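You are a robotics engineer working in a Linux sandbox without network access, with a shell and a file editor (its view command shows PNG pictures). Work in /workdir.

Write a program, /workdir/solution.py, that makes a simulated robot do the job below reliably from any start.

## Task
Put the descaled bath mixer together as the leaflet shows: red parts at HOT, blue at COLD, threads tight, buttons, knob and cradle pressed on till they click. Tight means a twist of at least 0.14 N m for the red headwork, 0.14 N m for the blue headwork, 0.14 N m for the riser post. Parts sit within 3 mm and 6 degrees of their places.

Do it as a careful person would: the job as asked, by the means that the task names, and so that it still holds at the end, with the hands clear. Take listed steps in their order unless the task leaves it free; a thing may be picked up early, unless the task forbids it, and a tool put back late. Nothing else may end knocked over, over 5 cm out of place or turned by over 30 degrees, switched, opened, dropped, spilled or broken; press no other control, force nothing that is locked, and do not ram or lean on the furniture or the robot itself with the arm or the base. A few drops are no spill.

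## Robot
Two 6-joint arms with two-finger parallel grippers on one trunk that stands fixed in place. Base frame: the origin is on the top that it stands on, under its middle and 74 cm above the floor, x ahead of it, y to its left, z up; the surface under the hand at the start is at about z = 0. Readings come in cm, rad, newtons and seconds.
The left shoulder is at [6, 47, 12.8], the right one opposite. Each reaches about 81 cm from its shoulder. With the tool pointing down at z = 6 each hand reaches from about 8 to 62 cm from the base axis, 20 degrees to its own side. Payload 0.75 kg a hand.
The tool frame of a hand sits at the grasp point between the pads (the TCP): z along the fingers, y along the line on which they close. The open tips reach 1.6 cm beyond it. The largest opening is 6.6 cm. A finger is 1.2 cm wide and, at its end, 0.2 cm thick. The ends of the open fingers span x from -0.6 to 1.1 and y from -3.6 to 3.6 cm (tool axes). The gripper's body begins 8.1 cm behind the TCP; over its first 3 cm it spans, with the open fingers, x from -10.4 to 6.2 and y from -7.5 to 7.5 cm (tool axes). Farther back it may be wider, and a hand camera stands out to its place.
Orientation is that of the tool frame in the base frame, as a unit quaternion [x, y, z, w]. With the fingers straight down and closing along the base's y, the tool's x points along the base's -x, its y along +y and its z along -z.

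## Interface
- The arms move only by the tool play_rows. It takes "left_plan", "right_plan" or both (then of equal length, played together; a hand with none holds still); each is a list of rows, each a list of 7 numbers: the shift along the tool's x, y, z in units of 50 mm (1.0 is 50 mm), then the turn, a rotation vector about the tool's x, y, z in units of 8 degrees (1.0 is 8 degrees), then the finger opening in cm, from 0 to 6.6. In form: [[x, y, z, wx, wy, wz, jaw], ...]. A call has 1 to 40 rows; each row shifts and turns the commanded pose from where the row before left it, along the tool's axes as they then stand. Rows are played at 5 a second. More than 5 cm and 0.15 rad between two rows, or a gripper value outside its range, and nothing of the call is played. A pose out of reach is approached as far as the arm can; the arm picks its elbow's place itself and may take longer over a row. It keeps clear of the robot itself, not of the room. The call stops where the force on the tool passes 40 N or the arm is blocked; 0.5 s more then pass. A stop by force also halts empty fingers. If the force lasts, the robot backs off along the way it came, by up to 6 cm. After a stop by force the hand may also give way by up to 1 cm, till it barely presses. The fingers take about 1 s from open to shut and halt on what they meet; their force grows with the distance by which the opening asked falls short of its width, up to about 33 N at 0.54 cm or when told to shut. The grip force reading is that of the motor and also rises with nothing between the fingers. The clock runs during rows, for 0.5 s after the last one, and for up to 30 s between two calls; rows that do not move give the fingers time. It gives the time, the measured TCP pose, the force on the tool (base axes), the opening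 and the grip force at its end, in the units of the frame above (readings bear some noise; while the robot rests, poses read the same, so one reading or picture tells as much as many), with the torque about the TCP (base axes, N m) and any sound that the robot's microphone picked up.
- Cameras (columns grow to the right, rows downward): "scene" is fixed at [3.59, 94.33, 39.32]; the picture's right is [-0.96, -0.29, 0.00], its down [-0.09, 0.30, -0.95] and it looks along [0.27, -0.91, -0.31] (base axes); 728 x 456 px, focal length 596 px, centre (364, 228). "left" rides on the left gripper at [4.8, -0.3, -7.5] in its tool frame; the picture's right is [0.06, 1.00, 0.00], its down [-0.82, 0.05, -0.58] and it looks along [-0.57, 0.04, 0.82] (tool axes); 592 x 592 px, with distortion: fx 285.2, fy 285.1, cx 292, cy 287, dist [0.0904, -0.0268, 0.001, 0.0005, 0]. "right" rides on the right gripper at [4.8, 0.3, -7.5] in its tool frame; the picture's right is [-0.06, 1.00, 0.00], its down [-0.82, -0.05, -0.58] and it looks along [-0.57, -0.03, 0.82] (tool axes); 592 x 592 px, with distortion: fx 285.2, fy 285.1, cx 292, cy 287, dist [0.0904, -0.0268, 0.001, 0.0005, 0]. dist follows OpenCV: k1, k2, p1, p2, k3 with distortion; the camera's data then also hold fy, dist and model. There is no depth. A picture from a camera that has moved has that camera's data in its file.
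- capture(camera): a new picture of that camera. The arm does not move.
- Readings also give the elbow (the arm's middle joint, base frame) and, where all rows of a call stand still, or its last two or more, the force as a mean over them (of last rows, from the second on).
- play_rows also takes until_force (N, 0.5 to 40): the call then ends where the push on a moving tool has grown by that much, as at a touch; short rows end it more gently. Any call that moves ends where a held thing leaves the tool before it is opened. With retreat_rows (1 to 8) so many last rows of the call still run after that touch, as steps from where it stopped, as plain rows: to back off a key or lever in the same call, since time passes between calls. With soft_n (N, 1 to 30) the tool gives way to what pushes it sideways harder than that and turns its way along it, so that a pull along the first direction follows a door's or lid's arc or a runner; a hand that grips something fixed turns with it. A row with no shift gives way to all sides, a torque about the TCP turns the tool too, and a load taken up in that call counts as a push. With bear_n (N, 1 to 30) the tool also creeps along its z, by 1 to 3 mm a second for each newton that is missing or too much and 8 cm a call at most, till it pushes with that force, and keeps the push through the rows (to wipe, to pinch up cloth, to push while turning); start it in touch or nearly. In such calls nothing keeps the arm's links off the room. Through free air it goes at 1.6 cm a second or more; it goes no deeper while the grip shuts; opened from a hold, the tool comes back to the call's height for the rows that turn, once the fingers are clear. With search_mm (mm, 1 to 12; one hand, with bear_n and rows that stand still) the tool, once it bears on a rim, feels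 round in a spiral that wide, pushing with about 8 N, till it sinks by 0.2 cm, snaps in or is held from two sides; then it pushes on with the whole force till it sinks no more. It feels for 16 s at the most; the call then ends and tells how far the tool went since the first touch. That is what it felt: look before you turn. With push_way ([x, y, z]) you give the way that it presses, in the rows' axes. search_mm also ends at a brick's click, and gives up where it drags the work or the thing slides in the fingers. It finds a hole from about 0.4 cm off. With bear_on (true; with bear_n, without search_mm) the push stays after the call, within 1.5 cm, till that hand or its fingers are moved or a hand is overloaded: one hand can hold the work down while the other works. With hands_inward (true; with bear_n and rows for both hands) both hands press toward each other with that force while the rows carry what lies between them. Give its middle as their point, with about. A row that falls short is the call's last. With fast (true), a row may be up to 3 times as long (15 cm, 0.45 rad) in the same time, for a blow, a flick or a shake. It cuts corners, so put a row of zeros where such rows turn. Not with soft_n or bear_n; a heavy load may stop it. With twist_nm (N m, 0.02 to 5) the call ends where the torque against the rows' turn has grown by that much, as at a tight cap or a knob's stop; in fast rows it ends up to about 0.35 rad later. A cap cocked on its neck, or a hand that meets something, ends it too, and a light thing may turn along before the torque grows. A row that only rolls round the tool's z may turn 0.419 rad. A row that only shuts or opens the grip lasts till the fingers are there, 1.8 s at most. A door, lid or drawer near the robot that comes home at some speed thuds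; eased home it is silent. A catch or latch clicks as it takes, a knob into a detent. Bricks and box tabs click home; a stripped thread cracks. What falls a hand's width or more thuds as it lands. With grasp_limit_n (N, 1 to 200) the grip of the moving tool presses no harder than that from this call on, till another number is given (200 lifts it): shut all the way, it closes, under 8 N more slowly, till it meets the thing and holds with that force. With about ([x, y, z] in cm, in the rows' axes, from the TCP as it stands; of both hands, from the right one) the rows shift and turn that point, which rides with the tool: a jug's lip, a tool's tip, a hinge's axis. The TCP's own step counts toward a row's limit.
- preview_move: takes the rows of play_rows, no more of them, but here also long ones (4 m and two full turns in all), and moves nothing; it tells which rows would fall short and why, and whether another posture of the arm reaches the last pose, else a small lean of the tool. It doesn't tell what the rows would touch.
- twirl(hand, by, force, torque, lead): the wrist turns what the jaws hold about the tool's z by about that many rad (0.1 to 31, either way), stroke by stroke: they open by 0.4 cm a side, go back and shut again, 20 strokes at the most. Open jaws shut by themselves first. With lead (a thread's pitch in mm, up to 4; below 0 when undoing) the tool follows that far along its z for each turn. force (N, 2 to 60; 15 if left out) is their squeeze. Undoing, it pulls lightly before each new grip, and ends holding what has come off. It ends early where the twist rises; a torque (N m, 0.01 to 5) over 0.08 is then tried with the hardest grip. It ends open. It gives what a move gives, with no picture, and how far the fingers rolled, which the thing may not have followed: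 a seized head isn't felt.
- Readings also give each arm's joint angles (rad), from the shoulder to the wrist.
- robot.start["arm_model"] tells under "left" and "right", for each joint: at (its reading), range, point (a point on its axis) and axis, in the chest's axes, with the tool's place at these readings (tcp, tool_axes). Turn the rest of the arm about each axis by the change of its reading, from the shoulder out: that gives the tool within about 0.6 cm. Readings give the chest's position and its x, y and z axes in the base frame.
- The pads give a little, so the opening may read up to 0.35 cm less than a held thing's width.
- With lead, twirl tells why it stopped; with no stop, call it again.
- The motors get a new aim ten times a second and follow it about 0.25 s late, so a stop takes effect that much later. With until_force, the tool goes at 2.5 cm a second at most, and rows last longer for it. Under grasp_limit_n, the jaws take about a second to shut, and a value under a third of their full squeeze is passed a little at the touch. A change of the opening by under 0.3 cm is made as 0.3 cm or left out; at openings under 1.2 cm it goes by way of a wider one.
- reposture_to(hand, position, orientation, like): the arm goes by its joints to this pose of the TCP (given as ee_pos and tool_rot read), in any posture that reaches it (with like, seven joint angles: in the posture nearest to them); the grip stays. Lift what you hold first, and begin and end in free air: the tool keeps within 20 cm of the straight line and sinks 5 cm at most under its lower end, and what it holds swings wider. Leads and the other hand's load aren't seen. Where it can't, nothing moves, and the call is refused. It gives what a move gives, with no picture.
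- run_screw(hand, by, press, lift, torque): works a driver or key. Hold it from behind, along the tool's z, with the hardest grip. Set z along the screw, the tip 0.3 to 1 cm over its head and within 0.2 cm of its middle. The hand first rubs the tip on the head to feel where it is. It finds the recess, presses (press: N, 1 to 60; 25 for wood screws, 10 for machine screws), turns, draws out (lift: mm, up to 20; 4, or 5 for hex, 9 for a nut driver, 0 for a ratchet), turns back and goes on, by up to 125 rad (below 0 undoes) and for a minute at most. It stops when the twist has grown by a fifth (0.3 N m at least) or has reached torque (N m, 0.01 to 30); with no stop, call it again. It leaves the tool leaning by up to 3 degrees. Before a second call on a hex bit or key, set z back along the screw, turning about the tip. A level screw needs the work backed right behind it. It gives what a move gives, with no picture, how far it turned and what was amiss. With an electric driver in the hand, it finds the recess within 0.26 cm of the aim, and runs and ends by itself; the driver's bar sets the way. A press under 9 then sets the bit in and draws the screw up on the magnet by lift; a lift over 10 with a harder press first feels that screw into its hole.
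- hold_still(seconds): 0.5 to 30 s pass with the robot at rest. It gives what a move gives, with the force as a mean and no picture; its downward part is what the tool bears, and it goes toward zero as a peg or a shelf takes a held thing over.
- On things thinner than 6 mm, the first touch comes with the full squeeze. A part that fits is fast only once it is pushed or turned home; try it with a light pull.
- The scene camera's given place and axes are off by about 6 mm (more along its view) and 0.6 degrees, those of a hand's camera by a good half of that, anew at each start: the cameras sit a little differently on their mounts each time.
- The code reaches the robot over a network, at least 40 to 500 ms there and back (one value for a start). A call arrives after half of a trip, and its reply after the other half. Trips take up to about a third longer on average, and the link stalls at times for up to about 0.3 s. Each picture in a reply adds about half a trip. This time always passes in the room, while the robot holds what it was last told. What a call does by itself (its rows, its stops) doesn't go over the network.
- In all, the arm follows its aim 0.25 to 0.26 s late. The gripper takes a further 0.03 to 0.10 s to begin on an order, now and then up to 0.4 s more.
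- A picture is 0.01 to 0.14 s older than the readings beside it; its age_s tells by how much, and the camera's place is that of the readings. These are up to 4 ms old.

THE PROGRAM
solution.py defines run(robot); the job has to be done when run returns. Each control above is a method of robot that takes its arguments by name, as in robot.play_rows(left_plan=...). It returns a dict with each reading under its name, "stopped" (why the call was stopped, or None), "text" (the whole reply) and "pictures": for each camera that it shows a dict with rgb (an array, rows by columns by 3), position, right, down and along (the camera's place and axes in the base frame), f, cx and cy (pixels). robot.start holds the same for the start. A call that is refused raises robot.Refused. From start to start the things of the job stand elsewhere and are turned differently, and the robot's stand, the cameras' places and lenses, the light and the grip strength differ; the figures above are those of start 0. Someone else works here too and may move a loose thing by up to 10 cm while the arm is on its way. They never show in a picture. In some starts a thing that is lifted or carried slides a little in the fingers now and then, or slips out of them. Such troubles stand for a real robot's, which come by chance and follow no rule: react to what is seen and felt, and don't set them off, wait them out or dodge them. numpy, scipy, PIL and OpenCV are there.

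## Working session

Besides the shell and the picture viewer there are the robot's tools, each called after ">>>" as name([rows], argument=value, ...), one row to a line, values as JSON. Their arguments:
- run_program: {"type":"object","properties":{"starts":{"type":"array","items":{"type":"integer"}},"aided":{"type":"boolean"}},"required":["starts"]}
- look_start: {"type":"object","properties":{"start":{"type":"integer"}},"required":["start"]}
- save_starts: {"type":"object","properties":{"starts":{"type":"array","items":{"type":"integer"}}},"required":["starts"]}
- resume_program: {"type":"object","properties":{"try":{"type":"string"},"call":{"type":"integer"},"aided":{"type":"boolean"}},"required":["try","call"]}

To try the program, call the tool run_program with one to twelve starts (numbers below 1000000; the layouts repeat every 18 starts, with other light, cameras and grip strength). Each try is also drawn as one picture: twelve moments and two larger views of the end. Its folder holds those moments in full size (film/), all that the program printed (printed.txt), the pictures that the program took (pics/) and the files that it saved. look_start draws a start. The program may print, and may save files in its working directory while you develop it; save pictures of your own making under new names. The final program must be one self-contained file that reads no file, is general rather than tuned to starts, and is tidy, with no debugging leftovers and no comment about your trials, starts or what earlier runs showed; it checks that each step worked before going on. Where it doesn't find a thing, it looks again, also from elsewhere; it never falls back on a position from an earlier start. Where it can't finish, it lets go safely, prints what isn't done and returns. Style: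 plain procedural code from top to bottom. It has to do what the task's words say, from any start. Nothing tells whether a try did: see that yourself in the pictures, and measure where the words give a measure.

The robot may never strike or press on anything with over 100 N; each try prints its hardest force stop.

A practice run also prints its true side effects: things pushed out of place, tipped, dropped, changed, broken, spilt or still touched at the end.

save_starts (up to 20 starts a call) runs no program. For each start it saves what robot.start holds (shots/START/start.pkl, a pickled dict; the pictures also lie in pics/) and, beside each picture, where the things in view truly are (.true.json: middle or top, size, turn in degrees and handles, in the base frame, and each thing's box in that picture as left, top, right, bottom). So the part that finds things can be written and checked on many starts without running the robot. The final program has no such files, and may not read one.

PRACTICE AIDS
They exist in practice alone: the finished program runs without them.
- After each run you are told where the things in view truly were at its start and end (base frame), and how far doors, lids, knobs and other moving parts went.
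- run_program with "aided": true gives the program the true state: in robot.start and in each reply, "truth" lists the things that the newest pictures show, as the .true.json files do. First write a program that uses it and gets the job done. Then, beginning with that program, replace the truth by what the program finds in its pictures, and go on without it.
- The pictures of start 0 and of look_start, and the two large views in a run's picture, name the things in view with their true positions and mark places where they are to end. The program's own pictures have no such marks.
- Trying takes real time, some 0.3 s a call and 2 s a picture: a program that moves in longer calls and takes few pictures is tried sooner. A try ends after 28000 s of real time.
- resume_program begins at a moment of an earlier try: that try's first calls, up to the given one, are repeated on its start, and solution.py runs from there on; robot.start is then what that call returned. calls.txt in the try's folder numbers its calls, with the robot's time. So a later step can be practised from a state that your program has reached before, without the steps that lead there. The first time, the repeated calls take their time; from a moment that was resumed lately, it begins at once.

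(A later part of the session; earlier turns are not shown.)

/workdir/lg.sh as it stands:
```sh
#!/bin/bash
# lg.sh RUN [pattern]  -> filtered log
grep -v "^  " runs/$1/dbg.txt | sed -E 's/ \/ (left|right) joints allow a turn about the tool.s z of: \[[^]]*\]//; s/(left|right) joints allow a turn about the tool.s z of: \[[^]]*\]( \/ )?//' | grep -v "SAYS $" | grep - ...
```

```bash
cd /workdir && for s in 0 2 11; do echo == $s; ./lg.sh 009_start$s "push|TRUE (down|free|blocked|searched) (knob|cradle|red button|blue button)|heard" 130; done
```

```text
== 0
[262 696s] SAYS heard: thud
[366 862s] push 10 [-1.65 -0.21 -2.44] [ 0.7  1.4 12.9]
[367 864s] push 18 [-1.79 -0.16 -3.74] [ 3.6 -2.2 25.8]
[368 866s] push 28 [-2.09  0.2  -5.76] [ 3.9 -4.5 32.6]
[369 866s] TRUE down red button [-8.56 -0.29 13.6 ] tilt 0 yaw 116 mixer [33.8, 4.1, 4.6] -94
[374 870s] TRUE free red button [-8.56 -0.29 13.6 ] tilt 0 yaw 117 mixer [33.8, 4.1, 4.6] -94
[393 906s] push 10 [ -1.79  -9.44 -17.78] [-0.4 -0.6  1.7]
[394 907s] push 18 [ -3.89 -24.6  -38.32] [ 0.6 -2.5  6.3]
[395 909s] push 28 [-10.98 -45.57 -74.16] [0.7 0.1 0.3]
[396 909s] TRUE down blue button [13.63 -0.85  6.2 ] tilt 15 yaw -47 mixer [33.8, 4.1, 4.6] -94
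[401 914s] TRUE free blue button [14.74  1.94  0.4 ] tilt 88 yaw 156 mixer [33.8, 4.1, 4.6] -94
[458 1210s] TRUE blocked cradle [  5.5  -21.59  -0.  ] tilt 0 yaw 6 mixer [33.4, 4.3, 4.6] -95
[459 1210s] TRUE down cradle [  5.5  -21.59  -0.  ] tilt 0 yaw 6 mixer [33.4, 4.3, 4.6] -95
[464 1215s] TRUE free cradle [  5.5  -21.59  -0.  ] tilt 0 yaw 6 mixer [33.4, 4.3, 4.6] -95
[482 1250s] TRUE blocked cradle [ 0.46  0.45 18.9 ] tilt 1 yaw -177 mixer [33.4, 4.3, 4.6] -95
[485 1260s] TRUE searched cradle [ 0.1   0.02 17.8 ] tilt 0 yaw -178 mixer [33.4, 4.3, 4.6] -95
[486 1262s] push 10 [ 1.24  1.71 -5.38] [-0.4 -1.3 16.7]
[487 1264s] push 18 [ 1.15  2.98 -9.73] [ 1.3 -8.3 19.3]
[488 1266s] push 28 [  1.83   7.94 -21.2 ] [  5.3 -11.9  27.8]
[489 1266s] TRUE down cradle [-0.1 -0.  18. ] tilt 4 yaw -178 mixer [33.4, 4.3, 4.6] -95
[494 1271s] TRUE free cradle [-0.    0.01 17.8 ] tilt 0 yaw -176 mixer [33.4, 4.3, 4.6] -95
== 2
[216 524s] SAYS heard: thud
[318 722s] TRUE blocked knob [-0.03 -5.65  8.3 ] tilt 2 yaw -122 mixer [27.8, -1.1, 4.6] 117
[320 728s] SAYS the left tool went since the first touch: [-0.01, -0.04, -0.12] / heard: snap / stopped in row 3 (left hand): it s
[321 728s] TRUE searched knob [-0.03 -5.65  8.2 ] tilt 0 yaw -123 mixer [27.8, -1.1, 4.6] 117
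[324 731s] TRUE blocked knob [-0.03 -5.65  8.2 ] tilt 0 yaw -123 mixer [27.8, -1.1, 4.6] 117
[325 734s] push 10 [-0.13  0.1   0.92] [ 2.7 -3.3 15.8]
[326 737s] push 18 [-0.35  0.1   0.54] [ 3.3 -3.  19.1]
[327 739s] push 28 [-0.5   0.25 -2.56] [  7.6 -10.1  26. ]
[328 739s] TRUE down knob [-0.03 -5.65  8.2 ] tilt 0 yaw -123 mixer [27.8, -1.1, 4.6] 117
[333 746s] TRUE free knob [-0.03 -5.65  8.2 ] tilt 0 yaw -123 mixer [27.8, -1.1, 4.6] 117
[351 785s] push 10 [  4.01  11.06 -29.93] [ 0.6 -1.9  3.5]
[352 788s] push 18 [ 16.54  36.63 -68.06] [2.6 1.8 5.3]
[353 790s] push 28 [  12.57   53.19 -103.26] [  5.2 -19.9  17.5]
[354 790s] TRUE down red button [-4.66 -3.52  3.5 ] tilt 20 yaw -103 mixer [27.8, -1.1, 4.6] 117
[359 797s] TRUE free red button [-4.89 -4.19  2.2 ] tilt 0 yaw -116 mixer [27.8, -1.1, 4.6] 117
[377 845s] push 10 [-0.92 -0.87 -1.03] [ 3.  -3.7 16.6]
[378 848s] push 18 [-1.08 -0.67 -0.68] [ 3.6 -4.1 22.1]
[379 850s] push 28 [-1.31 -0.42 -1.75] [ 1.  -0.6  6.8]
[380 850s] TRUE down blue button [ 9.05  0.27 13.6 ] tilt 1 yaw 111 mixer [27.8, -1.1, 4.6] 117
[385 857s] TRUE free blue button [ 9.05  0.27 13.6 ] tilt 0 yaw 109 mixer [27.8, -1.1, 4.6] 117
[438 1185s] TRUE blocked cradle [ 0.02 -0.06 17.8 ] tilt 0 yaw 0 mixer [27.7, -1.6, 4.6] 117
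[441 1204s] TRUE searched cradle [ 0.06  0.03 17.8 ] tilt 2 yaw -2 mixer [27.7, -1.6, 4.6] 117
[444 1211s] push 10 [-0.73  0.59 -1.78] [ 7.2  2.6 34.6]
[445 1213s] push 18 [-0.41  0.77 -1.57] [1.1 1.5 6.5]
[446 1215s] push 28 [-0.61  0.55 -1.87] [ 5.1  7.7 36.7]
[447 1215s] TRUE down cradle [ 0.06  0.03 17.8 ] tilt 0 yaw -2 mixer [27.7, -1.6, 4.6] 117
[452 1224s] TRUE free cradle [ 0.06  0.03 17.8 ] tilt 0 yaw -2 mixer [27.7, -1.6, 4.6] 117
== 11
[323 745s] push 10 [0.28 0.17 3.34] [-0.1 -1.8 10.9]
[324 747s] push 18 [-0.26  0.37  2.12] [ 0.4 -0.4 21.7]
[325 749s] SAYS heard: snap
[325 749s] push 28 [-0.73  1.03 -2.32] [ 5.5 -7.2 31.5]
[347 780s] push 10 [ -1.37   0.76 -11.19] [ 0.  -0.5  1.5]
[348 782s] push 18 [ -5.4    3.16 -27.51] [0.9 0.5 2.1]
[349 784s] push 28 [ -8.57   6.4  -41.78] [ 0.2 -0.1 14.8]
[373 825s] SAYS heard: snap
[373 825s] push 10 [0.53 2.58 0.74] [-0.4 -9.  17.4]
[374 827s] push 18 [ 1.66  4.86 -2.1 ] [  2.1 -18.7  28.2]
[375 829s] push 28 [ 13.96  40.74 -70.09] [-0.8  1.5  0.7]
[436 1112s] push 10 [-0.57 -0.16 -0.61] [ 2.3  4.4 14. ]
[437 1114s] push 18 [-0.87 -0.95 -2.12] [ 3.5  9.4 20.6]
[438 1116s] push 28 [-0.86 -2.5  -4.76] [ 3.4 10.5 24.7]
```

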